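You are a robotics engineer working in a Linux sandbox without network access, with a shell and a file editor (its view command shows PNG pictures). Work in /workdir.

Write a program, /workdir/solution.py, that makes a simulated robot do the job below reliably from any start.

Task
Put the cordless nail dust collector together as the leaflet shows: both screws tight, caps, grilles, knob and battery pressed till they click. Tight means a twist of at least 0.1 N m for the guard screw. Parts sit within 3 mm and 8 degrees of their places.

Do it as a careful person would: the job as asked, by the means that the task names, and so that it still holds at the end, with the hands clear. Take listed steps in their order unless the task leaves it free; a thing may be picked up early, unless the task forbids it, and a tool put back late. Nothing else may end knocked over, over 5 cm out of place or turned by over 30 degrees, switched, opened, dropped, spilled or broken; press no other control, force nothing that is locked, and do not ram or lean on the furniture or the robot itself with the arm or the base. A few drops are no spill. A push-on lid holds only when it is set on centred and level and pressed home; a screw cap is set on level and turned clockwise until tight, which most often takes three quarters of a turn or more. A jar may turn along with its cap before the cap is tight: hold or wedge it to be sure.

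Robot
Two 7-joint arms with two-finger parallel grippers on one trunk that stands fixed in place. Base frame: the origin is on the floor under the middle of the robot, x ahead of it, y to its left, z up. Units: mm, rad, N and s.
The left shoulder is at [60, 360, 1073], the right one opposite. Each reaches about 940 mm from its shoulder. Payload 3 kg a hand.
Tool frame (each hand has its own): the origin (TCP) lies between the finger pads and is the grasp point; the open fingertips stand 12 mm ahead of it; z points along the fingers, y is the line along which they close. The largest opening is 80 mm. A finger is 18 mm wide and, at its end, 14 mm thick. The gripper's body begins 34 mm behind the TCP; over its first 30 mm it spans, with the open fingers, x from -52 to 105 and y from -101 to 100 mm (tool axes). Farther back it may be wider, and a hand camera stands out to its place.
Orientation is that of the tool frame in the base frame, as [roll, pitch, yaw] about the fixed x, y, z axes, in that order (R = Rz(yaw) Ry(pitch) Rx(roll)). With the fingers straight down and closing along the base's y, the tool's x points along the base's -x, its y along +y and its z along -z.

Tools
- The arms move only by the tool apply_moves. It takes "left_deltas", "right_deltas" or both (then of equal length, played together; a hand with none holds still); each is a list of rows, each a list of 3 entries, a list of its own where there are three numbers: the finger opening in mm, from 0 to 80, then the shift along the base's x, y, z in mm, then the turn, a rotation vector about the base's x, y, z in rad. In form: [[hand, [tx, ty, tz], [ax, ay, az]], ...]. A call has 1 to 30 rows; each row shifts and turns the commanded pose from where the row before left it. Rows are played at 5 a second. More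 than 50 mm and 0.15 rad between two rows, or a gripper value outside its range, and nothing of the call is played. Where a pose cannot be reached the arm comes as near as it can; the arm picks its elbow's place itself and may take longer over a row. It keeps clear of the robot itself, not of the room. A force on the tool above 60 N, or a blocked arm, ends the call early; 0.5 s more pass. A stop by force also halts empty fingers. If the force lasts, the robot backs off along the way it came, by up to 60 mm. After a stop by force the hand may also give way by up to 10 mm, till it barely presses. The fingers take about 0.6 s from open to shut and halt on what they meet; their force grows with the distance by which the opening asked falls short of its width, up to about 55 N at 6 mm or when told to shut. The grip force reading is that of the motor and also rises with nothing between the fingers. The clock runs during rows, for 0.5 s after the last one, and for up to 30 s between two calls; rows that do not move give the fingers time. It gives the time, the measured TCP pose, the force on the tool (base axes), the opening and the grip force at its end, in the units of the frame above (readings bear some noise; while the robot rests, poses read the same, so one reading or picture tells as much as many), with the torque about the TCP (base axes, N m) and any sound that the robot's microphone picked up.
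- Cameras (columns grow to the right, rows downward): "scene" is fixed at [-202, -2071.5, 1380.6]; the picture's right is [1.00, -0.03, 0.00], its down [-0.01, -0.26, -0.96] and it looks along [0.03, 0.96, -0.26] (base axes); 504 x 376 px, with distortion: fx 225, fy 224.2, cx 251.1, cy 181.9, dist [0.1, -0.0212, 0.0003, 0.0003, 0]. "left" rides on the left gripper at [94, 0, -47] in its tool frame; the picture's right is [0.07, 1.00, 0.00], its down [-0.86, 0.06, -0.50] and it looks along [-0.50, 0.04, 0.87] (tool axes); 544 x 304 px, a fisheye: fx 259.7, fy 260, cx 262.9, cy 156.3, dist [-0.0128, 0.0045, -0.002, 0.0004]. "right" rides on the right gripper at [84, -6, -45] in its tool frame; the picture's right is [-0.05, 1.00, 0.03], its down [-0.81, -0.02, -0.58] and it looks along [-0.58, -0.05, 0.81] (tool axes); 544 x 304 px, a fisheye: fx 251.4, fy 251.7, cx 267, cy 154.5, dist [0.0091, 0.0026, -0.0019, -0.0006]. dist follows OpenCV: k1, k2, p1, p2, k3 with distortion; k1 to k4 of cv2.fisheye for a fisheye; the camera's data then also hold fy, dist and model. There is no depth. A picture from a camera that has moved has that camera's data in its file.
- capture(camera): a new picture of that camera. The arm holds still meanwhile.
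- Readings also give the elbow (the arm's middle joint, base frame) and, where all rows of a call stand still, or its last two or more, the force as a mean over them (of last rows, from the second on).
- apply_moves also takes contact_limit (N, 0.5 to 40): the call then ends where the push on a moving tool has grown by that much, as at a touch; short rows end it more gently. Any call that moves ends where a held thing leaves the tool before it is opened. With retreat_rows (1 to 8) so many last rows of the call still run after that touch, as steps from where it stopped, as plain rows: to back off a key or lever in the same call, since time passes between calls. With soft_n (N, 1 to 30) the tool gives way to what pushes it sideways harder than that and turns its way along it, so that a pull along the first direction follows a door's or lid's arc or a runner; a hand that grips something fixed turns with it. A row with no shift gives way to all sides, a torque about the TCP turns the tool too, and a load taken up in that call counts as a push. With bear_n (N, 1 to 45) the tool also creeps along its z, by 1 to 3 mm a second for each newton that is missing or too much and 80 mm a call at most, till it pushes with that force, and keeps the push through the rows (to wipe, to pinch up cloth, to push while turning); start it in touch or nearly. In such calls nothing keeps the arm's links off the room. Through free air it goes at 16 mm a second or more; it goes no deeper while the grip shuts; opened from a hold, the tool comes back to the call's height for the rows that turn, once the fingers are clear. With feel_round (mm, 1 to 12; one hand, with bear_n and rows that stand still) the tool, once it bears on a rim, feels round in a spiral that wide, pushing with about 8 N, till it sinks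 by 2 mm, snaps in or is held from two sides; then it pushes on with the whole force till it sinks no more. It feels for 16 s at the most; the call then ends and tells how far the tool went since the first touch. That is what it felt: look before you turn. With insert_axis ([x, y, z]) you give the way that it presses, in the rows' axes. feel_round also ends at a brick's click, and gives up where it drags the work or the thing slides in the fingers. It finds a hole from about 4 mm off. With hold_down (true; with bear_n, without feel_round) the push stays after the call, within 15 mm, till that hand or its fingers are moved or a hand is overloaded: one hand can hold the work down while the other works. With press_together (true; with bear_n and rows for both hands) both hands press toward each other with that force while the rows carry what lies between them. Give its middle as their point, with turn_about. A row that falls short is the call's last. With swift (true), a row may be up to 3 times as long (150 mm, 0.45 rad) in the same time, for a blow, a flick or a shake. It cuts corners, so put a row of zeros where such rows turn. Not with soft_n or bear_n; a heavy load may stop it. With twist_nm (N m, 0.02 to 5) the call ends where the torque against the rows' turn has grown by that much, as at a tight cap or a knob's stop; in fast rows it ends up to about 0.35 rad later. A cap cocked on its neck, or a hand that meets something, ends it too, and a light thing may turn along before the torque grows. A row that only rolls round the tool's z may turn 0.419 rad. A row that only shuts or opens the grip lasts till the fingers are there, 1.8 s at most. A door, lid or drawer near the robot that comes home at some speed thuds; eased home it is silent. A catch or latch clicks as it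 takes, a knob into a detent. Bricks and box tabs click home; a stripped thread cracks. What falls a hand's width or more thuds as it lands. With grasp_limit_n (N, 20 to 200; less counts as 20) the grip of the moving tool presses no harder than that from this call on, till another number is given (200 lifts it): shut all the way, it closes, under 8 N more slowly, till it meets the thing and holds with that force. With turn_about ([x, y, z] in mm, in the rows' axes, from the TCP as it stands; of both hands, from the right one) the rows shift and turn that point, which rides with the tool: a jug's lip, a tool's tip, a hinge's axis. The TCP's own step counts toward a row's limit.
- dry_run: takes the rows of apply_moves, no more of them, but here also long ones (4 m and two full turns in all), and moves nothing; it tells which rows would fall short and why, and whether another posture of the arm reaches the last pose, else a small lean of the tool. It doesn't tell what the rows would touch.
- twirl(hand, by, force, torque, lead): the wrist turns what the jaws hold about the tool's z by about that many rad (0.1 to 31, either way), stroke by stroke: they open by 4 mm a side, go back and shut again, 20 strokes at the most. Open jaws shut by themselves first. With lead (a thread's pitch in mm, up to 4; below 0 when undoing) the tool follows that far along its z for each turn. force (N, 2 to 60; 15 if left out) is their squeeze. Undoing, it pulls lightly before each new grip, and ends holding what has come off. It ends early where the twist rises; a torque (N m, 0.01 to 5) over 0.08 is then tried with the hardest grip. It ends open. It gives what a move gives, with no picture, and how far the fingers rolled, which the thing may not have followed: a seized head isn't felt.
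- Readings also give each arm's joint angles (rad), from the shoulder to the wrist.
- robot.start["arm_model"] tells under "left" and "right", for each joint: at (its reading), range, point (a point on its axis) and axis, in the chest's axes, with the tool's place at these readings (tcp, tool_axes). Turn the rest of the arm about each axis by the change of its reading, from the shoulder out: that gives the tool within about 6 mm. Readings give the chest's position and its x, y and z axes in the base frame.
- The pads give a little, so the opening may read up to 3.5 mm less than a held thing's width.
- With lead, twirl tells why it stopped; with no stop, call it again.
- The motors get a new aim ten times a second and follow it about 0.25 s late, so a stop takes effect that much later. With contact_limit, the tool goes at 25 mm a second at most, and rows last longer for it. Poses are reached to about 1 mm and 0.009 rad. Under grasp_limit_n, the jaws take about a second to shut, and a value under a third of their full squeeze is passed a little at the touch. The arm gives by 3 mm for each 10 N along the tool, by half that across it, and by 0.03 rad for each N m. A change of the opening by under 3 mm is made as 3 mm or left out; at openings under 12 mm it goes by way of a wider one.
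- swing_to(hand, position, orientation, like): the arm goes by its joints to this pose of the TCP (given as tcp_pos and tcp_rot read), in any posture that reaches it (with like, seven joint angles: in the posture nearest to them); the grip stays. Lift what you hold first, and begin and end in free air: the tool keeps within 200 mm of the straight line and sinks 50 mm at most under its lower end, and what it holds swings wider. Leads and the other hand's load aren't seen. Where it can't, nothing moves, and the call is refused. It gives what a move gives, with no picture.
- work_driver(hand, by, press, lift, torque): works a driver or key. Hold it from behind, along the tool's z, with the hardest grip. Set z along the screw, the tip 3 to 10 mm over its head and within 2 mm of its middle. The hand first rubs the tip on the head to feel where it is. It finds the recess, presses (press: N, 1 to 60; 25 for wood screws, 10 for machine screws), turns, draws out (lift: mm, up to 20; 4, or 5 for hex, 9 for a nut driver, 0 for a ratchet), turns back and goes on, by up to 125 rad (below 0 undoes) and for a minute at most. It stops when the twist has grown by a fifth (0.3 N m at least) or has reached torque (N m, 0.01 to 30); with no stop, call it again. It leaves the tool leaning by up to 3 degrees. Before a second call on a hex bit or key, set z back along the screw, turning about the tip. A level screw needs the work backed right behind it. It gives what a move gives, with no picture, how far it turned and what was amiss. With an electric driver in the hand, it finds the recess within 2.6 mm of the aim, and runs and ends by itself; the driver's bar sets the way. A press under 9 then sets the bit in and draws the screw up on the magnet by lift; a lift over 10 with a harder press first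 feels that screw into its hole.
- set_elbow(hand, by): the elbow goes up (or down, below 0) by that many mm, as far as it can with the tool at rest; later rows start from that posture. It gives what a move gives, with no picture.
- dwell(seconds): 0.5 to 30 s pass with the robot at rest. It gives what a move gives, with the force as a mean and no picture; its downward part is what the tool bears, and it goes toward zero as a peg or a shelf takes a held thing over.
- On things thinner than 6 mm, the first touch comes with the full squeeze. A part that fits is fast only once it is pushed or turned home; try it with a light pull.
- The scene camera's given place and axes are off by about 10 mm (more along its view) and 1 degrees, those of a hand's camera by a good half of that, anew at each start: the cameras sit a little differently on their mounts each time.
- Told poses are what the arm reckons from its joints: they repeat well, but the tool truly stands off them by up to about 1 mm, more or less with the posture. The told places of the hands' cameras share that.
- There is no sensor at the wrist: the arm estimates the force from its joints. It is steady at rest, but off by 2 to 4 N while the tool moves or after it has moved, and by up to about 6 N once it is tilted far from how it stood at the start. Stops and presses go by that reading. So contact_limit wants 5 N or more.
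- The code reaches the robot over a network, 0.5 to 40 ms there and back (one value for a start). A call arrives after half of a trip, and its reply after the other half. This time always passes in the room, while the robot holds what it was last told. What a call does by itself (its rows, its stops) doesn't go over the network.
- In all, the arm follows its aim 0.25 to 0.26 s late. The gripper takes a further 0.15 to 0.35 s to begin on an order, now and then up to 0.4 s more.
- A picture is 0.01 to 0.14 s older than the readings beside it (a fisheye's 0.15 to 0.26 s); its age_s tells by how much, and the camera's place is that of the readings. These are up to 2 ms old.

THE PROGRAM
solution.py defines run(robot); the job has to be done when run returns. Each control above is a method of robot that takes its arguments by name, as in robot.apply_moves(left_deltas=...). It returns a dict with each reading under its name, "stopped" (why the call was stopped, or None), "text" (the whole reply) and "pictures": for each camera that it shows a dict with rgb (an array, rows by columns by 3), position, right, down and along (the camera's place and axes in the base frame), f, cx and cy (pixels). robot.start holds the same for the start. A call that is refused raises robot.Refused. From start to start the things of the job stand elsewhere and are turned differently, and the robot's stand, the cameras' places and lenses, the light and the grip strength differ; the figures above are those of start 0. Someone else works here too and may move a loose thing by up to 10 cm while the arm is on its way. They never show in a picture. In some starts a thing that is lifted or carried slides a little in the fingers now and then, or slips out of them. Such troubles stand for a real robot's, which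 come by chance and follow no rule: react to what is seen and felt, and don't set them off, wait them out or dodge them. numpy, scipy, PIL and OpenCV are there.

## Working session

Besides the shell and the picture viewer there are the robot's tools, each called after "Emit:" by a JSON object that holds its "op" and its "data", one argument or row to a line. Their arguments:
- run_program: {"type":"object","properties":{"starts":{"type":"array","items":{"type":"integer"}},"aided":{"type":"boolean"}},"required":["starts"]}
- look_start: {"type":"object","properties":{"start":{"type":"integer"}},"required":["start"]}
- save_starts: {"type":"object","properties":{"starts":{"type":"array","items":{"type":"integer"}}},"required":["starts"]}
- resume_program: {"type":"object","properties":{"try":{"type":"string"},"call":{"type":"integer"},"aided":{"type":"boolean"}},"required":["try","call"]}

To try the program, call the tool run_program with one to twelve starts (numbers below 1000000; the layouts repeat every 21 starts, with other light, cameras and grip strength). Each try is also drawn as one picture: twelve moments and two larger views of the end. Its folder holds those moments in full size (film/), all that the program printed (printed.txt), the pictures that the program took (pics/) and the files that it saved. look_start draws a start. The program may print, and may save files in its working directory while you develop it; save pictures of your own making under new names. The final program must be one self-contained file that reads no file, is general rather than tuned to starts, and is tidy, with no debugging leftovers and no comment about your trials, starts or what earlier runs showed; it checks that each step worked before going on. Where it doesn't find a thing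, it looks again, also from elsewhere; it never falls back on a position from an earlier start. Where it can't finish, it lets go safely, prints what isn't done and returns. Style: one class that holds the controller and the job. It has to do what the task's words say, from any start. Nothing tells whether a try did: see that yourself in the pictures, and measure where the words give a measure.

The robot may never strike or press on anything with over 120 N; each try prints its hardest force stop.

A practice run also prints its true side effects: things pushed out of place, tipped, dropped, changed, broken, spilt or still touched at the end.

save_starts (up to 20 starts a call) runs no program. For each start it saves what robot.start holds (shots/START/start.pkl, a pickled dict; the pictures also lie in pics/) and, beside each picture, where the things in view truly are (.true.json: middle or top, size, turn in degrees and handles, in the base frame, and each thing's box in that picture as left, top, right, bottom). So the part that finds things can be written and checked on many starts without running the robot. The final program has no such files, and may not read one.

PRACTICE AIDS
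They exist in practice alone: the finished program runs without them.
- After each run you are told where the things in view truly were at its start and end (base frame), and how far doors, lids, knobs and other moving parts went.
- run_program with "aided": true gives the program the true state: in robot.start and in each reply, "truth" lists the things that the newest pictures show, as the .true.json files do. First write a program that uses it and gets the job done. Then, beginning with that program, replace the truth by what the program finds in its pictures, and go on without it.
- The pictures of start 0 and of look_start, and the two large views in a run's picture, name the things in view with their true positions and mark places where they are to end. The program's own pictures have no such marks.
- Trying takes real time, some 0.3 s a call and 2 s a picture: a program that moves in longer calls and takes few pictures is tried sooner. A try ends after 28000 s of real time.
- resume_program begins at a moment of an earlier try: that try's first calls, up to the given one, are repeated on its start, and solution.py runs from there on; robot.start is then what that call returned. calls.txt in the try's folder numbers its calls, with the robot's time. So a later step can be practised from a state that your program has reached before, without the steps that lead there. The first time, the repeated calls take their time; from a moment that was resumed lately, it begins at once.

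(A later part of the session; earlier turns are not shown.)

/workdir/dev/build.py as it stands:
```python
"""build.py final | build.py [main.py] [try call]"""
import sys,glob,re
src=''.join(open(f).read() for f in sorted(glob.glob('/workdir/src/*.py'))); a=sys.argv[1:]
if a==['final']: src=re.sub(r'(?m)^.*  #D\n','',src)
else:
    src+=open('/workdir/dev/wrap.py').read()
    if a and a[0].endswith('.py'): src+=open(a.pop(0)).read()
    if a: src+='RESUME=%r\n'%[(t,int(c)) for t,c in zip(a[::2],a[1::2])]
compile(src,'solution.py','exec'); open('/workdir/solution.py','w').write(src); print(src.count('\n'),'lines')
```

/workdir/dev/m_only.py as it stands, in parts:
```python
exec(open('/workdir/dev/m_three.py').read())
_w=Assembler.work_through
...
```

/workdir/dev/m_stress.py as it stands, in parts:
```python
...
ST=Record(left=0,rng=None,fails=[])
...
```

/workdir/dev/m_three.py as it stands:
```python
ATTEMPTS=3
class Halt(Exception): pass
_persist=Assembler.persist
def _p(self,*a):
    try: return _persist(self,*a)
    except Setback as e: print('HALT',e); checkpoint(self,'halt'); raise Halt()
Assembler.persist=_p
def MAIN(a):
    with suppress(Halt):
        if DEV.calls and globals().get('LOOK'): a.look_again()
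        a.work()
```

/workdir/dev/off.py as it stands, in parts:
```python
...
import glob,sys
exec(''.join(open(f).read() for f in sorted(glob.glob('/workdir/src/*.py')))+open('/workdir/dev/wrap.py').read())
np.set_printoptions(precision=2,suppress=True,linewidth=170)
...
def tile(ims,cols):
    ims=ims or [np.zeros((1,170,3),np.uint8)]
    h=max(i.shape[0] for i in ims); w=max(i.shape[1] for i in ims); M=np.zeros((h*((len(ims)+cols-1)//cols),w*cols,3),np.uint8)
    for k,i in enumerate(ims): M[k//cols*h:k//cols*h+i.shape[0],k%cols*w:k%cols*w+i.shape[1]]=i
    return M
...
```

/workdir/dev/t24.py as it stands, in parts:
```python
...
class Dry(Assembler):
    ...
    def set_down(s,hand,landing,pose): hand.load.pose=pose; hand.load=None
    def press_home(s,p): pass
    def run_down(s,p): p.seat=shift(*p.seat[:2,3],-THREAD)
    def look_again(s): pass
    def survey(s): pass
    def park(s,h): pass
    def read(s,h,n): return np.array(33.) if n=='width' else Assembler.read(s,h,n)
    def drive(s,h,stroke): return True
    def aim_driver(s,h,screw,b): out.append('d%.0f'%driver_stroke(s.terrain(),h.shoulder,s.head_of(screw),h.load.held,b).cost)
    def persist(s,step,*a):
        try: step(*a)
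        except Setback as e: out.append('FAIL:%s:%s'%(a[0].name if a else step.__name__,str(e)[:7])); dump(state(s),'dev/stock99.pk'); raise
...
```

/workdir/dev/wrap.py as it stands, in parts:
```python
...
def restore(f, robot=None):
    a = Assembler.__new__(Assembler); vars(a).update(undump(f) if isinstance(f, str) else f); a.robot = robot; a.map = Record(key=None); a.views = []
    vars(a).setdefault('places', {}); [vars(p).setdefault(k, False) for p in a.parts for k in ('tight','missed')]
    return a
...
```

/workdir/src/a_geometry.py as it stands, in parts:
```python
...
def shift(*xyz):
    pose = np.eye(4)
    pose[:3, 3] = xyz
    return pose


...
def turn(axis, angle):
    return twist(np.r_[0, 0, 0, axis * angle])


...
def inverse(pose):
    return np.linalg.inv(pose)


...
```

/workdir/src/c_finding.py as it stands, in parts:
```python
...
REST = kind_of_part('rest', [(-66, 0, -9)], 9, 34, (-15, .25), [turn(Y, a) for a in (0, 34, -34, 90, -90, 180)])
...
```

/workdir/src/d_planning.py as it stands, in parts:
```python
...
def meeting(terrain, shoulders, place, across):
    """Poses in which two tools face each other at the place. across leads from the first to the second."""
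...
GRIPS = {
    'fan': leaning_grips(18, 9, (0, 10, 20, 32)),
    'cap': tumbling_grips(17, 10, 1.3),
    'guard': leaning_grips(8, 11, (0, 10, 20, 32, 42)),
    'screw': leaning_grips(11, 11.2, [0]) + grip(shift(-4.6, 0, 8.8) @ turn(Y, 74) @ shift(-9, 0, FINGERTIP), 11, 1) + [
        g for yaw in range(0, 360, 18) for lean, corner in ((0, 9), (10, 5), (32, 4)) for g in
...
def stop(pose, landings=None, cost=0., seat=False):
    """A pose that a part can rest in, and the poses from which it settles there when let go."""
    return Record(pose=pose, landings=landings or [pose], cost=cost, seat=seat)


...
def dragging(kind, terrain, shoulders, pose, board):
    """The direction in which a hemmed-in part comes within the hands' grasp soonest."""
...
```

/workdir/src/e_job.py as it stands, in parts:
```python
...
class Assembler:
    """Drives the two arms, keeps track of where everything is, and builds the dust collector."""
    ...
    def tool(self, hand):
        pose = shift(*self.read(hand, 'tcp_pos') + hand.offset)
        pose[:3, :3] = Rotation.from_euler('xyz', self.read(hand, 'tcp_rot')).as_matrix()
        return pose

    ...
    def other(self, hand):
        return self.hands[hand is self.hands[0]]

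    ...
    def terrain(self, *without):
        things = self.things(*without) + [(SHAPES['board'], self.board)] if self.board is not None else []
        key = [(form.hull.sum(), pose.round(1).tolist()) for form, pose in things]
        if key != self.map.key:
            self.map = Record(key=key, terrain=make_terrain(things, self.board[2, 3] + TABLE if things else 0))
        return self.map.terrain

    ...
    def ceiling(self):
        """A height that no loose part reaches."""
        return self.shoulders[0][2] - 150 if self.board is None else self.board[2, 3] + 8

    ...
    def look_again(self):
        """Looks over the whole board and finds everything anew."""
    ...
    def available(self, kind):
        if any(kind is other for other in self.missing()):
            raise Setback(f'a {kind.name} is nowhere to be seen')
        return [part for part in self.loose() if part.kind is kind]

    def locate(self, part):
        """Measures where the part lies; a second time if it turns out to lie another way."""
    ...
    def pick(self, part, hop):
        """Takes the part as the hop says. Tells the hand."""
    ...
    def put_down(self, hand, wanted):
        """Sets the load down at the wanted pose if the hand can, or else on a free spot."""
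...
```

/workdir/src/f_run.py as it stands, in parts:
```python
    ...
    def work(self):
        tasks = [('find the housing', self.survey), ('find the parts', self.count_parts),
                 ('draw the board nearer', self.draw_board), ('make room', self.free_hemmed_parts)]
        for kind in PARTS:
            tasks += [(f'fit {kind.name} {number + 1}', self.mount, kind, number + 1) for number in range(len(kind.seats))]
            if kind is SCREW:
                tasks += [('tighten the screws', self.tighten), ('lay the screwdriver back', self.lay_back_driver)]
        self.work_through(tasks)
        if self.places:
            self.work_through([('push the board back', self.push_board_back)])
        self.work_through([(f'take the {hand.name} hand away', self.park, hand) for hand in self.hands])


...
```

```bash
cd /workdir && python3 - <<'E'
s=open('dev/wrap.py').read()
s=s.replace("vars(a).setdefault('places', {});","vars(a).setdefault('places', {}); vars(a).setdefault('vanished', []); vars(a).setdefault('jammed', False);")
open('dev/wrap.py','w').write(s)
E
cat dev/off.py | head -40; ls runs/049_start41/ck* runs/049_start39/ck* | tr '\n' ' '; time python3 dev/t24.py 1 2 3 4 5 6 7 13 15 16 20 049_start41:44 2>&1 | tail -30
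```

```text
"""offline helpers"""
import glob,sys
exec(''.join(open(f).read() for f in sorted(glob.glob('/workdir/src/*.py')))+open('/workdir/dev/wrap.py').read())
np.set_printoptions(precision=2,suppress=True,linewidth=170)
def rundir(n,r='*'): return sorted(glob.glob('/workdir/runs/%s_start%s'%(r,n)))[-1]
def view(d,call):
    v,s=undump('%s/v%04d.pk'%(d if '/' in d else '/workdir/runs/'+d,call)); return unpack(v),restore(s)
def surveyed(n):
    d=os.path.dirname(sorted(glob.glob('/workdir/runs/*_start%d/close.pk'%n))[-1]); V,s=undump(d+'/survey.pk'); return d,[unpack(v) for v in V],restore(s)
def truths(views):
    T=[]
    for v in views[::-1]:
        for t in v.truth:
            if not any(u['name']==t['name'] and length(np.subtract(u['centre'],t['centre']))<9 for u in T): T.append(t)
    return T
def show(im,f=os.environ.get('OUT','/workdir/v/a.png')): cv2.imwrite(f,np.clip(im,0,255).astype(np.uint8)[:,:,::-1])
def tile(ims,cols):
    ims=ims or [np.zeros((1,170,3),np.uint8)]
    h=max(i.shape[0] for i in ims); w=max(i.shape[1] for i in ims); M=np.zeros((h*((len(ims)+cols-1)//cols),w*cols,3),np.uint8)
    for k,i in enumerate(ims): M[k//cols*h:k//cols*h+i.shape[0],k%cols*w:k%cols*w+i.shape[1]]=i
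    return M
def overlay(v,form,pose,size=260,half=None,text='',screens=(),dots=True):
    u=project(v,carry(pose,form.hull)); c=(u.min(0)+u.max(0))/2; half=half or min(272,(u.max(0)-u.min(0)).max()/2*1.25+4); k=size/2/half
    A=np.array([[-k,0,size/2+k*c[0]],[0,-k,size/2+k*c[1]]]); im=cv2.warpAffine((255*(v.image/255)**.75).astype(np.uint8),A,(size,size),flags=cv2.INTER_CUBIC)
    if dots:
      for m in match_edges([v],form,pose,2,screens):
        for a,o,w in zip(project(v,carry(pose,m.place)),m.offset,m.weight): cv2.circle(im,tuple(np.round((A@np.r_[a,1])*8).astype(int).tolist()),8,(0,255,0) if abs(o)<.8 and w>.1 else (255,0,0),-1,cv2.LINE_AA,3)
    cv2.putText(im,text,(2,12),0,.42,(255,255,0),1); return im
def survey_of(d):
    """survey views (calibrated) and the state after the survey"""
    ck=sorted(glob.glob(d+'/ck*.pk'))[1]; a=restore(ck); V=[]
    for f in sorted(glob.glob(d+'/v*.pk'))[1:13]:
        v,s=undump(f); v=unpack(v); h=[h for h in a.hands if h.name==v.hand][0]; v.camera=shift(*h.offset)@v.camera@h.correction; V.append(v)
    return V,a
runs/049_start39/ck0000.pk runs/049_start39/ck0043.pk runs/049_start39/ck0117.pk runs/049_start39/ck0176.pk runs/049_start39/ck0250.pk runs/049_start39/ck0332.pk runs/049_start39/ck0401.pk runs/049_start39/ck0534.pk runs/049_start39/ck0640.pk runs/049_start39/ck0724.pk runs/049_start39/ck0890.pk runs/049_start39/ck0978.pk runs/049_start39/ck1209.pk runs/049_start39/ck1315.pk runs/049_start39/ck1433.pk runs/049_start39/ck1503.pk runs/049_start39/ck1522.pk runs/049_start41/ck0000.pk runs/049_start41/ck0044.pk runs/049_start41/ck0236.pk runs/049_start41/ck0300.pk runs/049_start41/ck0360.pk runs/049_start41/ck0436.pk runs/049_start41/ck0557.pk runs/049_start41/ck0629.pk runs/049_start41/ck0814.pk runs/049_start41/ck1000.pk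 runs/049_start41/ck1001.pk 1 28s scrL10(0,0)> [-90] scrR12(0,0)> d1 d1 filR5(10,10)> batR10(0,0)> batR6(45,45)> [89]
2 25s capR7(32,32)> [-90] scrR13(10,10)> d1 d1 filR5(10,10)> [90]
3 29s [-90] scrR11(0,0)> scrR14(3,10)> d1 d1 batR11(0,0)> batR6(32,58)> [90]
4 27s resL5(0,0)> [-90] scrR8(0,0)> scrR11(0,0)> d1 d1 batR8(32,51)> [90]
5 24s [-90] scrR6(0,74) scrR12(0,0)> d1 d1 batR7(45,45)> [90]
6 22s resR4(0,0)> [-90] scrR7(0,74) d1 d1 filR4(0,0)> batR7(45,38)> [89]
7 27s resR8(28,0)> [-70] scrR12(0,0)> d1 d1 filR4(0,0)> batL11(0,0)> batR7(45,45)> [69]
13 33s [-90] resL4(10,0)> scrR6(0,74) d1 d1 batR12(0,0)> batR6(32,58)> [89]
15 37s resL9(0,0)> [-90] scrR13(0,0)> scrR13(0,0)> d1 d1 batR4(0,0)> resR7(15,15) [90]
16 34s capR15(44,26)> [-128] capR8(46,24)> scrR8(0,0)> scrR11(0,0)> d1 d1 griR7(28,42) batR7(32,58)> [128]
20 35s capR8(44,34)> capR17(44,26)> scrL10(0,0)> [-90] capR8(46,24)> scrR12(0,0)> d1 d1 batR8(45,45)> resR7(0,0) [89]
Traceback (most recent call last):
  File "/workdir/dev/t24.py", line 29, in <module>
    a=restore('runs/%s/ck%04d.pk'%(n.split(':')[0],int(n.split(':')[1])) if ':' in n else 'dev/stock%s.pk'%n); a.__class__=Dry; DEV.log=io.StringIO(); out=[]; t0=time.time(); a.work(); print(n,'%.0fs'%(time.time()-t0),*out,flush=True)
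                                                                                                                                                                               ~~~~~~^^
  File "<string>", line 2025, in work
  File "<string>", line 2013, in work_through
  File "/workdir/dev/t24.py", line 22, in persist
    try: step(*a)
         ~~~~^^^^
  File "<string>", line 1963, in draw_board
  File "<string>", line 1586, in set_aside
  File "<string>", line 1617, in loosen
  File "<string>", line 1597, in drag
  File "<string>", line 1359, in touch
  File "<string>", line 1279, in travel
  File "<string>", line 1256, in fly
  File "<string>", line 1213, in move
  File "<string>", line 1190, in play
AttributeError: 'NoneType' object has no attribute 'apply_moves'
real	5m29.202s
user	5m23.721s
sys	0m10.858s
```

```bash
cd /workdir && cat src/d_planning.py
```

```text
# ---------------------------------------------------------------- where a hand can go

SIDE = {'left': 1, 'right': -1}
DOWN = turn(Y, 180)
REACH, FINGERTIP = 12, 12.5
SPARE = 8
CAMERA = np.array([88, 0, -45])
MAP_CORNER, MAP_SIZE = np.array([200, -900]), np.array([1100, 1700])


def sheet(x_from, x_to, half_y, z, step=10):
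    return lattice(np.linspace(x_from, x_to, int((x_to - x_from) / step) + 2),
                   np.linspace(-half_y, half_y, int(2 * half_y / step) + 2), [z])


BODY = np.vstack([sheet(-19, 19, 104, -33.5), lattice((-30, 30), spread(100, 14), [-100]),
                  sheet(-52, -24, 17, -44), sheet(-53, -52, 17, -77), sheet(76, 103, 22, -42), sheet(110, 111, 22, -62),
                  lattice((-34, 34), (-88, -60, 60, 88), [-125]),
                  [turn(Z, a)[:3, 0] * 47 - Z * z for a in range(0, 360, 30) for z in (104, 135, 170, 220, 280)]])
FINGER = np.vstack([lattice(spread(9, 3), np.linspace(0, 14.5 + SPARE / 2, 7), [FINGERTIP])]
                   + [lattice(spread(9.5, 4.75), (0, back / 2, back), [z])
                      for z, back in ((5, 20), (-3, 22), (-12, 26), (-24, 30))])


def finger_points(widths):
    """Points of both fingers, over their way from a little open to shut on the widths."""
    one = FINGER + np.multiply.outer(widths, Y / 2)[..., None, :]
    return np.concatenate([one, one * (1, -1, 1)], -2)


def carry_each(poses, points):
    return points @ poses[:, :3, :3].transpose(0, 2, 1) + poses[:, None, :3, 3]


def make_terrain(things, table):
    """The height of the things over each square mm of the table, as it is and widened by several margins.

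    A further layer tells how bad each place is for something to fall on.
    """
    heights = np.full(MAP_SIZE, table, np.float32)
    for form, pose in things:
        back = inverse(pose)
        rise = SLABS @ back[:3, 2] + 1e-9
        for solid in form.solids:
            corners = np.clip(carry(pose, solid.hull)[:, :2] - MAP_CORNER, 0, MAP_SIZE - 2).astype(int)
            window = tuple(slice(a, b + 2) for a, b in zip(corners.min(0), corners.max(0)))
            start = ((np.moveaxis(np.mgrid[window], 0, -1) + MAP_CORNER) @ back[:3, :2].T + back[:3, 3]) @ SLABS.T
            near, far = (solid.low - .5 - start) / rise, (solid.high + .5 - start) / rise
            bottom, top = np.minimum(near, far).max(-1), np.maximum(near, far).min(-1)
            heights[window] = np.maximum(heights[window], np.where(bottom < top, top, 0))
    relief = heights - np.float32(table + BOARD - TABLE)
    hazard = cv2.blur(np.clip(relief / 15, 0, 1), (30, 30)) + cv2.blur(np.clip(-relief, 0, 4), (80, 80))
    return {'hazard': hazard, **{margin: cv2.dilate(heights, disc(margin)) for margin in (0, 2, 4, 6, 9, 15)}}


def cells(points):
    x, y = ((points[..., axis] - (MAP_CORNER[axis] - .5)).astype(int) for axis in (0, 1))
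    return x * MAP_SIZE[1] + y


def headroom(terrain, margin, points):
    """How far the points are above whatever stands within the margin of them."""
    return points[..., 2] - terrain[margin].take(cells(points), mode='clip')


def strain(terrain, shoulder, tools):
    """How awkward the arm's easiest posture is at each pose of the tool; infinite where it has none."""
    roll = np.arange(-195, 106, 7.5)
    sine, cosine = np.sin(np.radians(roll))[:, None], np.cos(np.radians(roll))[:, None]
    x, y, z, place = (tools[:, None, :3, column] for column in range(4))
    outward = -cosine * x - np.sign(shoulder[1]) * sine * y
    wrist = place - 207 * z - 88 * outward
    span, line = length(wrist - shoulder), unit(wrist - shoulder)
    crook = np.arccos(np.clip((392.8 ** 2 + span ** 2 - 326.6 ** 2) / (2 * 392.8 * span), -1, 1)) + .2116
    ahead, aside = dot(line, z), dot(line, outward)
    opening = np.cos(crook) / np.hypot(ahead, aside)
    room = headroom(terrain, 15, wrist[..., None, :] + lattice((-25, 25), (-25, 25), [0])).min(-1)
    costs = []
    for branch in BOTH:
        bend = np.arctan2(aside, ahead) + branch * np.arccos(np.minimum(opening, 1))
        forearm = np.cos(bend)[..., None] * z + np.sin(bend)[..., None] * outward
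        elbow = line * np.cos(crook)[..., None] - forearm
        swivel = angle_between(elbow, Z - line * line[..., 2:])
        winding = angle_between(np.cross(z, outward), np.cross(line, elbow))
        cost = ((swivel / 70) ** 2 + (winding / 150) ** 2 + ((roll + 45) / 170) ** 4
                + (np.maximum(span - 665, 0) / 28) ** 2 + 4 * np.maximum(.3 - bend, 0))
        possible = (opening < 1) & (span < 711) & (swivel < 75) & (winding < 145) & (bend > -.3) & (room > 65)
        costs.append(np.where(possible, cost, np.inf).min(1))
    return np.minimum(*costs)


def crowding(terrain, tools, widths):
    """How close the hand comes to things at each pose of the tool; infinite where it would touch."""
    body, tips = carry_each(tools, BODY), carry_each(tools, finger_points(widths))
    cost = np.zeros(len(tools))
    for penalty, beside_tips, beside_body, below_body in ((np.inf, 2, 6, 1.5), (2.5, 4, 9, 3.5), (.6, 6, 15, 10)):
        cost[headroom(terrain, beside_body, body).min(1) < below_body] += penalty
        cost[headroom(terrain, beside_tips, tips).min(1) < -3] += penalty
    return cost


def appraise(terrain, shoulders, tools, widths, floors=0):
    """For each arm, the cost of each pose of the tool. The fingertips must stay above the floors."""
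    costs = np.full((len(shoulders), len(tools)), np.inf)
    lowest = tools[:, 2, 3] - dot(np.abs(tools[:, 2, :3]), np.stack(np.broadcast_arrays(9, widths / 2 + 14, FINGERTIP), -1))
    candidates = np.flatnonzero((tools[:, 2, 2] < -.24) & (np.abs(tools[:, 2, 1]) < .6) & (lowest > floors - .4))
    for batch in np.array_split(candidates, len(candidates) // 1000 + 1):
        cost = crowding(terrain, tools[batch], widths[batch]) + 1.5 * (1 + tools[batch, 2, 2]) + 2 * np.abs(tools[batch, 2, 1])
        batch, cost = batch[np.isfinite(cost)], cost[np.isfinite(cost)]
        for arm, shoulder in enumerate(shoulders):
            costs[arm, batch] = cost + strain(terrain, shoulder, tools[batch])
    return costs


def way_out(tool):
    """The most upward direction that runs along the fingers' pads."""
    return unit(Z - tool[:3, 1] * tool[2, 1])


def lean_and_yaw(tool):
    """Splits the tool's turn into a lean from straight down and a yaw."""
    lean = unit(np.cross(-Z, tool[:3, 2])) * angle_between(-Z, tool[:3, 2])
    return lean, rotation_of(twist(np.r_[0, 0, 0, -lean]) @ tool @ DOWN)[2]


def easy_yaw(shoulder, point):
    """The yaw at which the wrist is in the middle of its range, with the tool at the point."""
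    away = point - shoulder
    return np.degrees(np.arctan2(away[1], away[0])) - 45 * np.sign(shoulder[1])


def route(shoulder, start, goal):
    """Poses from start to goal, along which the wrist turns the way that its range allows."""
    ends = []
    for tool in (start, goal):
        (lean, yaw), middle = lean_and_yaw(tool), easy_yaw(shoulder, tool[:3, 3])
        ends.append(np.r_[tool[:3, 3], lean, (yaw - middle + 180) % 360 - 180 + middle])
    count = int(max(length((ends[1] - ends[0])[:3]) / 42, length((ends[1] - ends[0])[3:]) / 7)) + 1
    return np.array([twist(values) @ turn(Z, values[6]) @ DOWN for values in np.linspace(*ends, 4 * count + 1)])


def flight(terrain, shoulder, start, goal, points, load, floor):
    """Poses that take the points of the hand and of its load up, over the floor and all things, and down to the goal.

    A load stays low, and over the bare board where it can.
    """
    tools = route(shoulder, start, goal)
    bows = lattice(spread(90, 30), spread(90, 30), [0])[:, None] * np.sin(np.linspace(0, np.pi, len(tools)))[:, None]
    hazards = terrain['hazard'].take(cells(carry_each(tools, load) + bows[:, :, None]), mode='clip').sum(-1) / max(len(load), 1)
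    costs = length(bows).max(1) / 15 + dot(hazards[:, 1:] + .15, length(np.diff(tools[:, :3, 3] + bows, axis=1)))
    apart = np.abs(np.subtract.outer(*[np.arange(len(tools))] * 2))
    for bow in bows[[*costs.argsort(), len(bows) // 2]]:
        way = tools.copy()
        way[:, :3, 3] += bow
        swept = carry_each(way, np.vstack([points, load]))
        room = np.minimum(headroom(terrain, 15, swept) - 14, swept[..., 2] - floor).min(1)
        room[[0, -1]] = np.minimum(room[[0, -1]], 0 if len(load) else np.inf)
        needed = (way[:, 2, 3] - room - 9 * np.maximum(apart - (3 if len(load) else 6), 0)).max(1)
        way[:, 2, 3] = needed if len(load) else np.maximum(way[:, 2, 3], needed)
        if np.isfinite(strain(terrain, shoulder, way[4:-1:4])).all():
            break
    return [way[0]] * int(way[0, 2, 3] > start[2, 3]) + [*way[::4], way[-1], goal]


def steps(start, goal, stride=48., swing=8.4):
    """Evenly spaced poses after start up to goal."""
    change = np.r_[goal[:3, 3] - start[:3, 3], rotation_of(goal @ inverse(start))]
    count = int(max(length(change[:3]) / stride, length(change[3:]) / swing)) + 1
    return [shift(*start[:3, 3]) @ twist(change * k / count) @ shift(*-start[:3, 3]) @ start for k in range(1, count + 1)]


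def within_reach(terrain, shoulder, tool):
    """The tool's pose, drawn toward the shoulder until the arm gets there with ease."""
    inward = unit((shoulder - tool[:3, 3]) * (1, 1, 0))
    tools = np.array([shift(*inward * distance) @ tool for distance in range(0, 250, 10)])
    return tools[(strain(terrain, shoulder, tools) + np.arange(len(tools))).argmin()]


def cheapest(costs, choices):
    arm, best = np.unravel_index(costs.argmin(), costs.shape)
    return Record(cost=costs.min(), arm=arm, choice=choices[best])


def viewpoints(terrain, shoulders, target, radius, floor, ridge):
    """An arm, and two poses of its tool side by side from which its camera has a clear, close look at the target.

    Where the direction of a ridge is given, they stand well to either side of it.
    """
    options = lattice((0, 15, 30), range(0, 360, 20), (0, 15), (.42, .75), np.array([95, 110, 130, 160]) + .8 * radius)
    tools = np.array([shift(*target) @ turn(Y, -lean) @ turn(Z, yaw) @ turn(Y, pitch) @ DOWN
                      @ shift(*distance * (slant * X - Z) - CAMERA) for lean, yaw, pitch, slant, distance in options])
    pairs = [tools @ shift(0, (27 + .3 * radius + 50 * length(ridge)) * side, 0) for side in BOTH]
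    sight = carry_each(tools, CAMERA[None])[:, 0] - target
    costs = np.tile(.035 * length(sight) + (angle_between(sight, Z) / 25) ** 2 + 6 * (tools[:, :3, 1] @ ridge) ** 2,
                    (len(shoulders), 1))
    for poses in pairs:
        swept = carry_each(poses, np.vstack([BODY, finger_points(80)]))
        rays = target + (carry_each(poses, CAMERA[None]) - target) * np.linspace(.3, 1, 12)[:, None]
        clear = (headroom(terrain, 15, swept).min(1) > 14) & (swept[..., 2].min(1) > floor)
        costs += np.where(clear, 0, np.inf) + sum(2 * (headroom(terrain, m, rays).min(1) < 0) for m in (0, 9, 15))
        costs += [strain(terrain, shoulder, poses) / 3 for shoulder in shoulders]
    return cheapest(costs, np.stack(pairs, 1))


def pressing(terrain, shoulders, point, aims):
    """An arm, and a pose of its tool that sets the shut fingertips on the point."""
    options = lattice((0, 8, 16, 26), range(0, 360, 15))
    tools = np.array([shift(*point) @ turn(Z, yaw) @ turn(Y, side * lean) @ shift(-8.5 * side * (lean > 0), 0, REACH) @ DOWN
                      for side in BOTH for lean, yaw in options])
    effort = [length(tools[:, :3, 3] - aim[:3, 3]) / 300 + angle_between(tools[:, :3, 0], aim[:3, 0]) / 120 for aim in aims]
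    return cheapest(appraise(terrain, shoulders, tools, np.zeros(len(tools))) + effort + np.tile(options[:, 0], 2) / 8, tools)


def pushing(terrain, shoulder, board, block, way):
    """A pose of the tool that sets the shut fingers beside a block of the board, to push it that way along x."""
    low, high = block.hull.min(0), block.hull.max(0)
    options = lattice((5, 8, 11), spread((high - low)[1] / 2 + 2, 6), range(0, 360, 90))
    sideways, lopsided = options[:, 2] % 180 > 0, np.abs(np.abs(options[:, 1] + (low + high)[1] / 2) - 238)
    tools = np.array([board @ shift((low if way > 0 else high)[0] - way * (gap + 9.5 + 11 * thick), (low + high)[1] / 2 + y,
                                    BOARD + FINGERTIP + 2.5) @ turn(Z, yaw) @ DOWN for (gap, y, yaw), thick in zip(options, sideways)])
    return cheapest(appraise(terrain, [shoulder], tools, np.zeros(len(tools))) + .1 * options[:, 0] + .02 * lopsided + sideways, tools)


def onlooking(terrain, shoulder, target, busy):
    """Two poses from which a hand watches the target from different sides while the other hand is busy above it."""
    tools = np.array([shift(*target) @ turn(Z, yaw) @ shift(-100, 0, 110) @ turn(Y, -38) @ DOWN for yaw in range(0, 360, 10)])
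    points = np.vstack([BODY, finger_points(80)[::5]])
    gaps = np.array([cdist(swept, carry(busy, points)).min() for swept in carry_each(tools, points)])
    costs = appraise(terrain, [shoulder], tools, np.full(len(tools), 80))[0] + np.where(gaps > 45, 100 / gaps, np.inf)
    costs += angle_between(tools[:, :2, 2], (target - shoulder)[:2] - 400 * np.sign(shoulder[1]) * Y[:2]) ** 2 / 2000
    pairs = np.array([(first, (first + apart) % 36) for first in range(36) for apart in (7, 5, 3)])
    return cheapest((costs[pairs].sum(1) + np.tile((0, 1, 5), 36))[None], tools[pairs])


def meeting(terrain, shoulders, place, across):
    """Poses in which two tools face each other at the place. across leads from the first to the second."""
    tools = [shift(*place) @ turn(Z, heading) @ turn(X, 90 * np.sign(shoulders[0][1])) @ turn(Z, roll)
             for heading in spread(30, 15) for roll in range(0, 360, 15)]
    pairs = np.array([(tool, tool @ across @ spin) for tool in tools for spin in HALF_TURNS])
    return cheapest(sum(strain(terrain, shoulder, pairs[:, arm] @ shift(0, 0, -back))
                        for arm, shoulder in enumerate(shoulders) for back in (0, 90))[None], pairs)


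# ---------------------------------------------------------------- how to hold and move a part

def grip(tool, width, cost, seats=True):
    """A way to hold a part, with the camera on either side. seats: it is exact enough to seat the part."""
    return [Record(tool=tool @ DOWN @ turn(Z, a), width=width, cost=cost, seats=seats) for a in (0, 180)]


def leaning_grips(width, floor, leans, frame=np.eye(4), cost=0.):
    """Grips across the part's axis, leaning toward x, with the fingers' low corner at the floor."""
    corners = np.interp(leans, (0, 15, 30, 45, 70), (9, 7, 5, 4.5, -1))
    return [g for lean, corner in zip(leans, corners) for g in
            grip(frame @ shift(corner, 0, floor) @ turn(Y, lean) @ shift(-9, 0, FINGERTIP), width, cost + min(lean, 30) / 25)]


def tumbling_grips(width, height, floor):
    leans = (0, 10, 20, 32, 44, 56, 68)
    return (leaning_grips(width, floor, leans) + leaning_grips(width, floor, leans, shift(0, 0, height) @ UPSIDE_DOWN)
            + grip(shift(FINGERTIP - 6, 0, height / 2) @ ON_SIDE, width, 1.5))


GRIPS = {
    'fan': leaning_grips(18, 9, (0, 10, 20, 32)),
    'cap': tumbling_grips(17, 10, 1.3),
    'guard': leaning_grips(8, 11, (0, 10, 20, 32, 42)),
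    'screw': leaning_grips(11, 11.2, [0]) + grip(shift(-4.6, 0, 8.8) @ turn(Y, 74) @ shift(-9, 0, FINGERTIP), 11, 1) + [
        g for yaw in range(0, 360, 18) for lean, corner in ((0, 9), (10, 5), (32, 4)) for g in
        grip(turn(Y, -74) @ shift(10, 0, -2) @ turn(Z, yaw) @ shift(corner, 0, 0) @ turn(Y, lean)
             @ shift(-9, 0, FINGERTIP), 11 + 5 * abs(np.sin(np.radians(yaw))),
             5.6 - .4 * corner + 3 * abs(np.sin(np.radians(yaw))), False)]
    + leaning_grips(11, .8, (0, 15, 26, 38, 48), shift(0, 0, 15) @ UPSIDE_DOWN @ shift(-3.5, 0, 0)),
    'filter': leaning_grips(70, 9.5, (0, 10, 20, 32, 42), turn(Z, 90)) + leaning_grips(50, 6, (0, 10, 20, 32, 42)),
    'grille': leaning_grips(56, 4.5, (0, 10, 20, 32, 42)) + leaning_grips(76, 3, (0, 10, 20, 32, 42), turn(Z, 90), 4),
    'battery': leaning_grips(60, 30, (0, 10, 20, 32, 45, 58, 70, 76)) + grip(shift(7, 0, 23) @ ON_SIDE, 60, 0, False)
    + grip(shift(7, 0, 23) @ ON_SIDE @ turn(Z, 90), 46, 0, False) + leaning_grips(20, 30, (0, 15, 30), turn(Z, 90)),
    'knob': tumbling_grips(26, 16, 4),
    'rest': [g for roll, width in ((0, 34), (90, 24), (180, 34)) for depth in (18, 10) for y in (0, 20, -20) if y or roll < 180
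             for yaw, leans in ((90, (0, 15)), (-90, [15])) for g in
             leaning_grips(width, 29 - width / 2 - depth, leans, shift(0, y, 21) @ turn(Y, roll) @ turn(Z, yaw), (abs(y) + 18 - depth) / 15)],
    'driver': [g for lean in (50, 56, 62) for z in (166, 172) for g in
               grip(shift(0, 0, z) @ turn(Y, -lean) @ shift(0, 0, 3), 33, (lean - 50) / 8)[:1]]
    + [g for lean in (70, 90, 110) for z, width in ((114, 27), (150, 32), (170, 33)) for g in
       grip(shift(0, 0, z) @ turn(Y, -lean) @ shift(0, 0, 5), width, (abs(lean - 90) + abs(z - 150)) / 20, False)],
}
TOPPLING = {'cap': (0, 10, -10, 20, -20), 'knob': (0, 10, -10, 20, -20), 'battery': (0, 7, -7), 'rest': (0, 15, -15, 31, -31),
            'screw': (0, 30, 40)}
RELAY_COST = 4
HALF_TURNS = np.array([turn(Z, 0), turn(Z, 180)])


def free_spots(terrain, board, count=12):
    """The middles of the widest bare patches of the board, except behind the housing."""
    points = carry(board, lattice(np.arange(-174, 166, 2), spread(444, 2), [BOARD])).reshape(170, -1, 3)
    room = cv2.distanceTransform((np.abs(headroom(terrain, 0, points)) < 2.5).astype(np.uint8), cv2.DIST_L2, 5) * 2
    room[130:, 130:-130] = 0
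    spots = []
    while len(spots) < count and room.max() > 24:
        spots.append(points[np.unravel_index(room.argmax(), room.shape)])
        room[length(points - spots[-1]) < 85] = 0
    return spots


def stop(pose, landings=None, cost=0., seat=False):
    """A pose that a part can rest in, and the poses from which it settles there when let go."""
    return Record(pose=pose, landings=landings or [pose], cost=cost, seat=seat)


def relays(kind, terrain, board):
    """The stops on the bare board where the part can be set down and taken anew."""
    stops, level = [], board[2, 3] + BOARD
    for spot, attitude in itertools.product(free_spots(terrain, board, 18), kind.attitudes[:1 if kind is SCREW else None]):
        brink = max(*np.abs(carry(inverse(board), spot)[:2]) - (85, 360), 0) / 25
        for yaw in range(0, 360 if kind.turned or attitude is ON_SIDE else 180, 30 if kind.form.radius < 60 else 15):
            pose = resting(kind.form, board @ turn(Z, yaw) @ attitude, spot, level)
            footprint = carry(pose, kind.form.sparse) * (1, 1, 0) + level * Z
            if headroom(terrain, 9, footprint).min() > -2.5 and headroom(terrain, 0, footprint).max() < 2.5:
                tilts = TOPPLING.get(kind.name, [0])[:1 if kind is REST and attitude[2, 2] > .99 else None]
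                stops.append(stop(pose, [resting(kind.form, pose @ turn(Y, a), spot, level) for a in tilts],
                                  RELAY_COST + (headroom(terrain, 15, footprint).min() < -2.5) + brink))
    return stops


def holds(kind, terrain, shoulders, groups, spins):
    """For each group of a part's poses, each arm and each grip: the least cost, and the pose that has it."""
    grips = GRIPS[kind.name]
    poses = np.array([pose @ spin for group in groups for pose in group for spin in spins])
    floors = np.repeat([carry(pose, kind.form.hull)[:, 2].min() for group in groups for pose in group], len(spins) * len(grips))
    tilts = np.repeat([angle_between(pose[:3, 2], group[0][:3, 2]) for group in groups for pose in group], len(spins))
    tools = (poses[:, None] @ np.array([g.tool for g in grips])).reshape(-1, 4, 4)
    costs = appraise(terrain, shoulders, tools, np.tile([g.width for g in grips], len(poses)), floors)
    costs = costs.reshape(len(shoulders), len(poses), -1) + tilts[:, None] / 12
    ends = np.cumsum([0] + [len(group) * len(spins) for group in groups])
    return (np.array([costs[:, a:b].min(1) for a, b in zip(ends, ends[1:])]),
            np.array([poses[a + costs[:, a:b].argmin(1)] for a, b in zip(ends, ends[1:])]))


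def picks(kind, terrain, shoulders, pose):
    """For each arm and each grip: the least cost of taking the part, and its pose once the fingers have shut.

    The shutting fingers can roll the wrist rest a little.
    """
    rolls = (0, 10, -10, 20, -20) if kind is REST and pose[2, 2] < .99 else [0]
    costs, poses = holds(kind, terrain, shoulders, [[pose @ shift(0, 0, 21) @ turn(Y, a) @ shift(0, 0, -21) for a in rolls]], kind.spins)
    return costs[0], poses[0]


def dragging(kind, terrain, shoulders, pose, board):
    """The direction in which a hemmed-in part comes within the hands' grasp soonest."""
    ways, hull = np.array([(board @ turn(Z, angle))[:3, 0] for angle in range(0, 360, 30)]), carry(pose, kind.form.sparse)
    costs, least = np.full((1, len(ways)), np.inf), min(headroom(terrain, 0, hull).min(), 0) - 3
    for index, way in enumerate(ways):
        for distance in (12, 24, 45, 75):
            if distance > 8 * costs.min() or headroom(terrain, 0, hull + np.arange(3, distance, 3)[:, None, None] * way).min() < least:
                break
            cost = picks(kind, terrain, shoulders, shift(*distance * way) @ pose)[0].min() + distance / 8
            costs[0, index] = min(costs[0, index], cost)
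    return cheapest(costs, ways)


def next_hop(kind, terrain, shoulders, start, goal, stops, doubts, aside=False):
    """The first pick and place on the cheapest way from start to goal, by way of any of the stops.

    doubts adds a cost for each arm and grip at the start. With aside, the hop must end on a stop.
    """
    grips, places = GRIPS[kind.name], [goal] + stops
    costs, poses = {}, {}
    for action, groups in (('take', [[s.pose] for s in places]), ('put', [s.landings for s in places])):
        found = [holds(kind, terrain, shoulders, some, spins) for some, spins in
                 ((groups[:1], kind.spins), (groups[1:], HALF_TURNS)) if some]
        costs[action], poses[action] = (np.concatenate(column) for column in zip(*found))
    costs['put'] += [[[s.cost + (g.cost if g.seats or not s.seat else np.inf) for g in grips]] for s in places]
    remaining = np.r_[0, np.full(len(stops), 50. if aside else np.inf)]
    for _ in range(3):
        onward = (costs['put'] + remaining[:, None, None]).min(0)
        remaining = np.minimum(remaining, (costs['take'] + onward).min((1, 2)))
    remaining[0] = np.inf if aside else 0
    first, spun = picks(kind, terrain, shoulders, start)
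    total = first + doubts + costs['put'] + remaining[:, None, None]
    place, arm, way = np.unravel_index(total.argmin(), total.shape)
    return Record(cost=total.min(), arm=arm, way=way, grip=grips[way], start=spun[arm, way],
                  end=poses['put'][place, arm, way], stop=places[place])


def driver_stroke(terrain, shoulder, head, held, bearing):
    """The poses of the screwdriver, its tip on a screw's head, along a good quarter of a clockwise turn.

    The fingers point about bearing degrees inward of the arm's own direction, which keeps the wrist bent.
    """
    poses = head @ DRIVER.spins[::-1]
    tools = poses @ inverse(held)
    best = carry(turn(Z, -bearing * np.sign(shoulder[1])), head[:3, 3] - shoulder)
    costs = appraise(terrain, [shoulder], tools, np.full(36, 33))[0] + (angle_between(tools[:, :2, 2], best[:2]) / 60) ** 2
    strokes = (np.arange(36)[:, None] + np.arange(11)) % 36
    return cheapest(costs[strokes].mean(1)[None], poses[strokes])
```

```bash
cd /workdir && python3 - <<'E'
s=open('dev/t24.py').read()
s=s.replace("    def press_home(s,p): pass\n","""    def press_home(s,p): pass
    def drag(s,part):
        plan=dragging(part.kind,s.terrain(part),s.shoulders,part.pose,s.board)
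        if np.isfinite(plan.cost): part.pose=shift(*plan.choice*9)@part.pose; out.append('drag%s'%plan.choice[:2].round(1))
        return np.isfinite(plan.cost)
    def hand_over(s,giver):
        part,taker=giver.load,s.other(giver); across=part.held@shift(0,0,42)@turn(X,180)@inverse(part.held)
        m=meeting(s.terrain(),[giver.shoulder,taker.shoulder],giver.shoulder*X+(500,0,s.ceiling()+190),across); out.append('meet%.1f %s %s'%(m.cost,m.choice[0][:3].round(1).tolist(),m.choice[1][:3].round(1).tolist()))
        part.held=inverse(across)@part.held; taker.load=part; giver.load=None; return taker
""")
s=s.replace("t0=time.time(); a.work();","t0=time.time(); exec(os.environ.get('PRE','')); a.work();")
open('dev/t24.py','w').write(s)
E
python3 dev/t24.py 049_start41:44 2>&1 | tail; grep -n "=====" runs/049_start39/log.txt | tail -5; grep -E "inspect|plan rest|DROP" runs/049_start39/log.txt | tail -8 | cut -c1-200
```

```text
049_start41:44 35s capR7(32,32)> capR17(44,26)> drag[-0.8 -0.5] scrL11(0,0)> [-110] capR8(46,24)> d1 d1 batR7(45,45)> resR7(0,0) [110]
1393:#1315 ===== fit knob 1
1514:#1433 ===== fit rest 1
1588:#1503 ===== push the board back
1608:#1522 ===== take the left hand away
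1609:#1522 ===== take the right hand away
#1401 inspect 0.82 grille@[634. -90. 786.] err[0.4 0.4 0.7] t1/0
#1405 inspect 0.62 knob@[ 731. -124.  735.] err[-0.4 -0.5  0.4] t0/0
#1438 inspect 0.95 rest@[642. 301. 745.] err[0.5 0.4 0.6] t1/0
#1438 plan rest 3.11 left 0 direct <[642. 301. 755.] [-0.  0.] -80> <[566. -43. 788.] [-0.  0.] -95>
#1444 DROP rest 11 26 [-110.1  132.3   41.6]
#1471 inspect 0.83 grille@[634. -90. 785.] err[0.4 0.5 0.3] t1/0
#1476 inspect 0.88 rest@[493. 136. 736.] err[-0.4 -0.1 -8. ] t7/180
#1476 plan rest 3.34 right 0 direct <[494. 136. 747.] [-0.  7.] 90> <[566. -44. 788.] [ 0. -0.] 86>
```

```bash
cd /workdir && cat dev/t47.py | head -30; sed -n 1,224p src/a_geometry.py | grep -n "REST\|'rest'" 
```

```text
"""overlay of replayed inspections: run:call ..."""
exec(open('/workdir/dev/t46.py').read().split('for d,cs,kind')[0])
ims=[]
for d,cs,kind,c,e,t,tt,old in cases:
    vs=[view(d,k) for k in cs]; a=vs[-1][1]; vs=[v for v,_ in vs]; q=list(vs); a.look_from=lambda *x,**k:q.pop(0)
    part=[p for p in a.loose() if p.kind is kind and length(middle_of(p)-c)<25]; f=a.inspect(kind,c,*part[:1])
    print(d,cs,'%.2f ev %.1f ext %d pur %.2f'%(f.share,f.evidence,getattr(f,'extent',0),purity(kind,vs,f.pose)))
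    ims+=[overlay(v,kind.form,f.pose,300,110,'%s %d'%(d[5:],v.call),a.things(*part[:1])) for v in vs]
show(tile(ims,4))
220:    'rest': shape(box(0, 0, 17, 85, 9, 33, 7.8), *[cylinder(0, 55 * s, 4, 0, 9) for s in BOTH]),
```

```bash
cd /workdir && PRE="p=[p for p in a.parts if p.kind is REST][0]; p.pose=resting(REST.form,p.pose@turn(Y,180),middle_of(p),a.board[2,3]+BOARD)" python3 dev/t24.py 049_start39:1433 2>&1 | tail
```

```text
Stopped because no hand can get at it. Not done: fit filter 2, fit grille 1, fit grille 2, fit battery 1, fit knob 1, fit rest 1
049_start39:1433 5s d1 d1 drag[-0.8  0.6] griR61(1,0)> FAIL:filter:no hand [88]
```

```bash
cd /workdir && for s in 049_start39:1433 ; do PRE="p=[p for p in a.parts if p.kind is REST][0]; p.pose=resting(REST.form,p.pose@turn(Y,180),middle_of(p),a.board[2,3]+BOARD); a.done+=['fit filter 2','fit grille 1','fit grille 2','fit battery 1','fit knob 1','tighten the screws','lay the screwdriver back']" V=1 python3 dev/t24.py $s 2>&1 | cut -c1-600 | tail -12; done; cat dev/t46.py
```

```text
049_start39:1433 3s drag[-0.8  0.6] griR61(1,0)> resL1(0,0)> meet1.8 [[-1.0, -0.0, -0.3, 560.1], [0.3, -0.0, -1.0, 0.0], [0.0, -1.0, 0.0, 968.0]] [[-1.0, 0.0, 0.3, 595.4], [0.3, -0.0, 1.0, -22.9], [0.0, 1.0, 0.0, 968.0]] [88]
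#0 plan grille 61.12 right 10 [  46. -326.  -42.] <[627. -85. 796.] [ 0. -0.] 86> <[ 652. -377.  743.] [ 0. -0.] 26>
#0 plan rest 1.34 left 78 direct <[639. 321. 746.] [ 0. -0.] -80> <[639. 321. 746.] [ 0. -0.] -80>
#0 plan rest 1.87 right 30 direct <[ 605. -314.  763.] [ 0. -0.] 41> <[564. -63. 796.] [ 0. -0.] 85>

"""replays inspections of big parts: t46.py half [run:call ...]; without cases: all doubtful or tilted ones"""
exec(open('/workdir/dev/off.py').read())
cases=[]
for f in sorted(glob.glob('runs/04[3-9]_start*/log.txt')+glob.glob('runs/05*_start*/log.txt')):
    d=os.path.dirname(f); calls=sorted(int(os.path.basename(v)[1:5]) for v in glob.glob(d+'/v*.pk')); seen=[]
    for l in open(f):
        m=re.match(r'#(\d+) inspect (\S+) (\w+)@\[([^]]*)\] err\[([^]]*)\] t(\d+)/(\d+)',l)
        if m and not KINDS[m[3]].small:
            n=int(m[1]); c=np.array(m[4].split(),float); e=np.array(m[5].split(),float); t,tt=int(m[6]),int(m[7])
            if sys.argv[2:]: ok='%s:%d'%(d[5:],n) in sys.argv[2:]
            else: ok=(float(m[2])<.55 or (length(e)>3 and m[3]!='driver') or abs(t-tt)>4) and sum(k==m[3] and length(c-o)<15 for k,o in seen)<2
            if ok: cases.append((d,[k for k in calls if k<=n][-2:],KINDS[m[3]],c,e,t,tt,float(m[2]))); seen.append((m[3],c))
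for d,cs,kind,c,e,t,tt,old in cases[int(sys.argv[1])::2]:
    vs=[view(d,k) for k in cs]; a=vs[-1][1]; vs=[v for v,_ in vs]; q=list(vs); a.look_from=lambda *x,**k:q.pop(0); t0=time.time()
    part=[p for p in a.loose() if p.kind is kind and length(middle_of(p)-c)<25]
    try: f=a.inspect(kind,c,*part[:1])
    except Setback: continue
    print(d[5:],cs[1],kind.name,'old %.2f e%.0f t%d'%(old,length(e),t),'new %.2f e%.0f t%.0f /%d'%(f.share,length(carry(f.pose,kind.form.middle)-c+e),angle_between(f.pose[:3,2],Z),tt),'%.0fs'%(time.time()-t0),flush=True)
```

```bash
cd /workdir && cat > dev/m_mix.py <<'E'
N=int(os.getcwd().split('start')[-1])
if N in (39,44):
    exec(open('/workdir/dev/m_stress.py').read())
    _w2=Assembler.work_through
    def _wt2(self,tasks): return _w2(self,[t for t in tasks if any(k in t[0] for k in ['rest','find the','hand away'])])
    Assembler.work_through=_wt2
    if N==44:
        _mount=Assembler.mount
        def _mt(self,kind,n):
            if ST.left:
                ST.left=0; part=self.available(REST)[0]; self.locate(part)
                self.doubts['rest']=np.tile([0 if abs(abs(g.tool[1,3])-20)<1 else 99. for g in GRIPS['rest']],(2,1))
                hop=self.plan(part,stop(part.pose)); t=self.hand_over(self.pick(part,hop)); self.put_down(t,part.pose); self.doubts.clear(); self.look_again()
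            return _mount(self,kind,n)
        Assembler.mount=_mt
else: exec(open('/workdir/dev/m_three.py').read())
E
python3 dev/build.py dev/m_mix.py
```

```text
2119 lines
```

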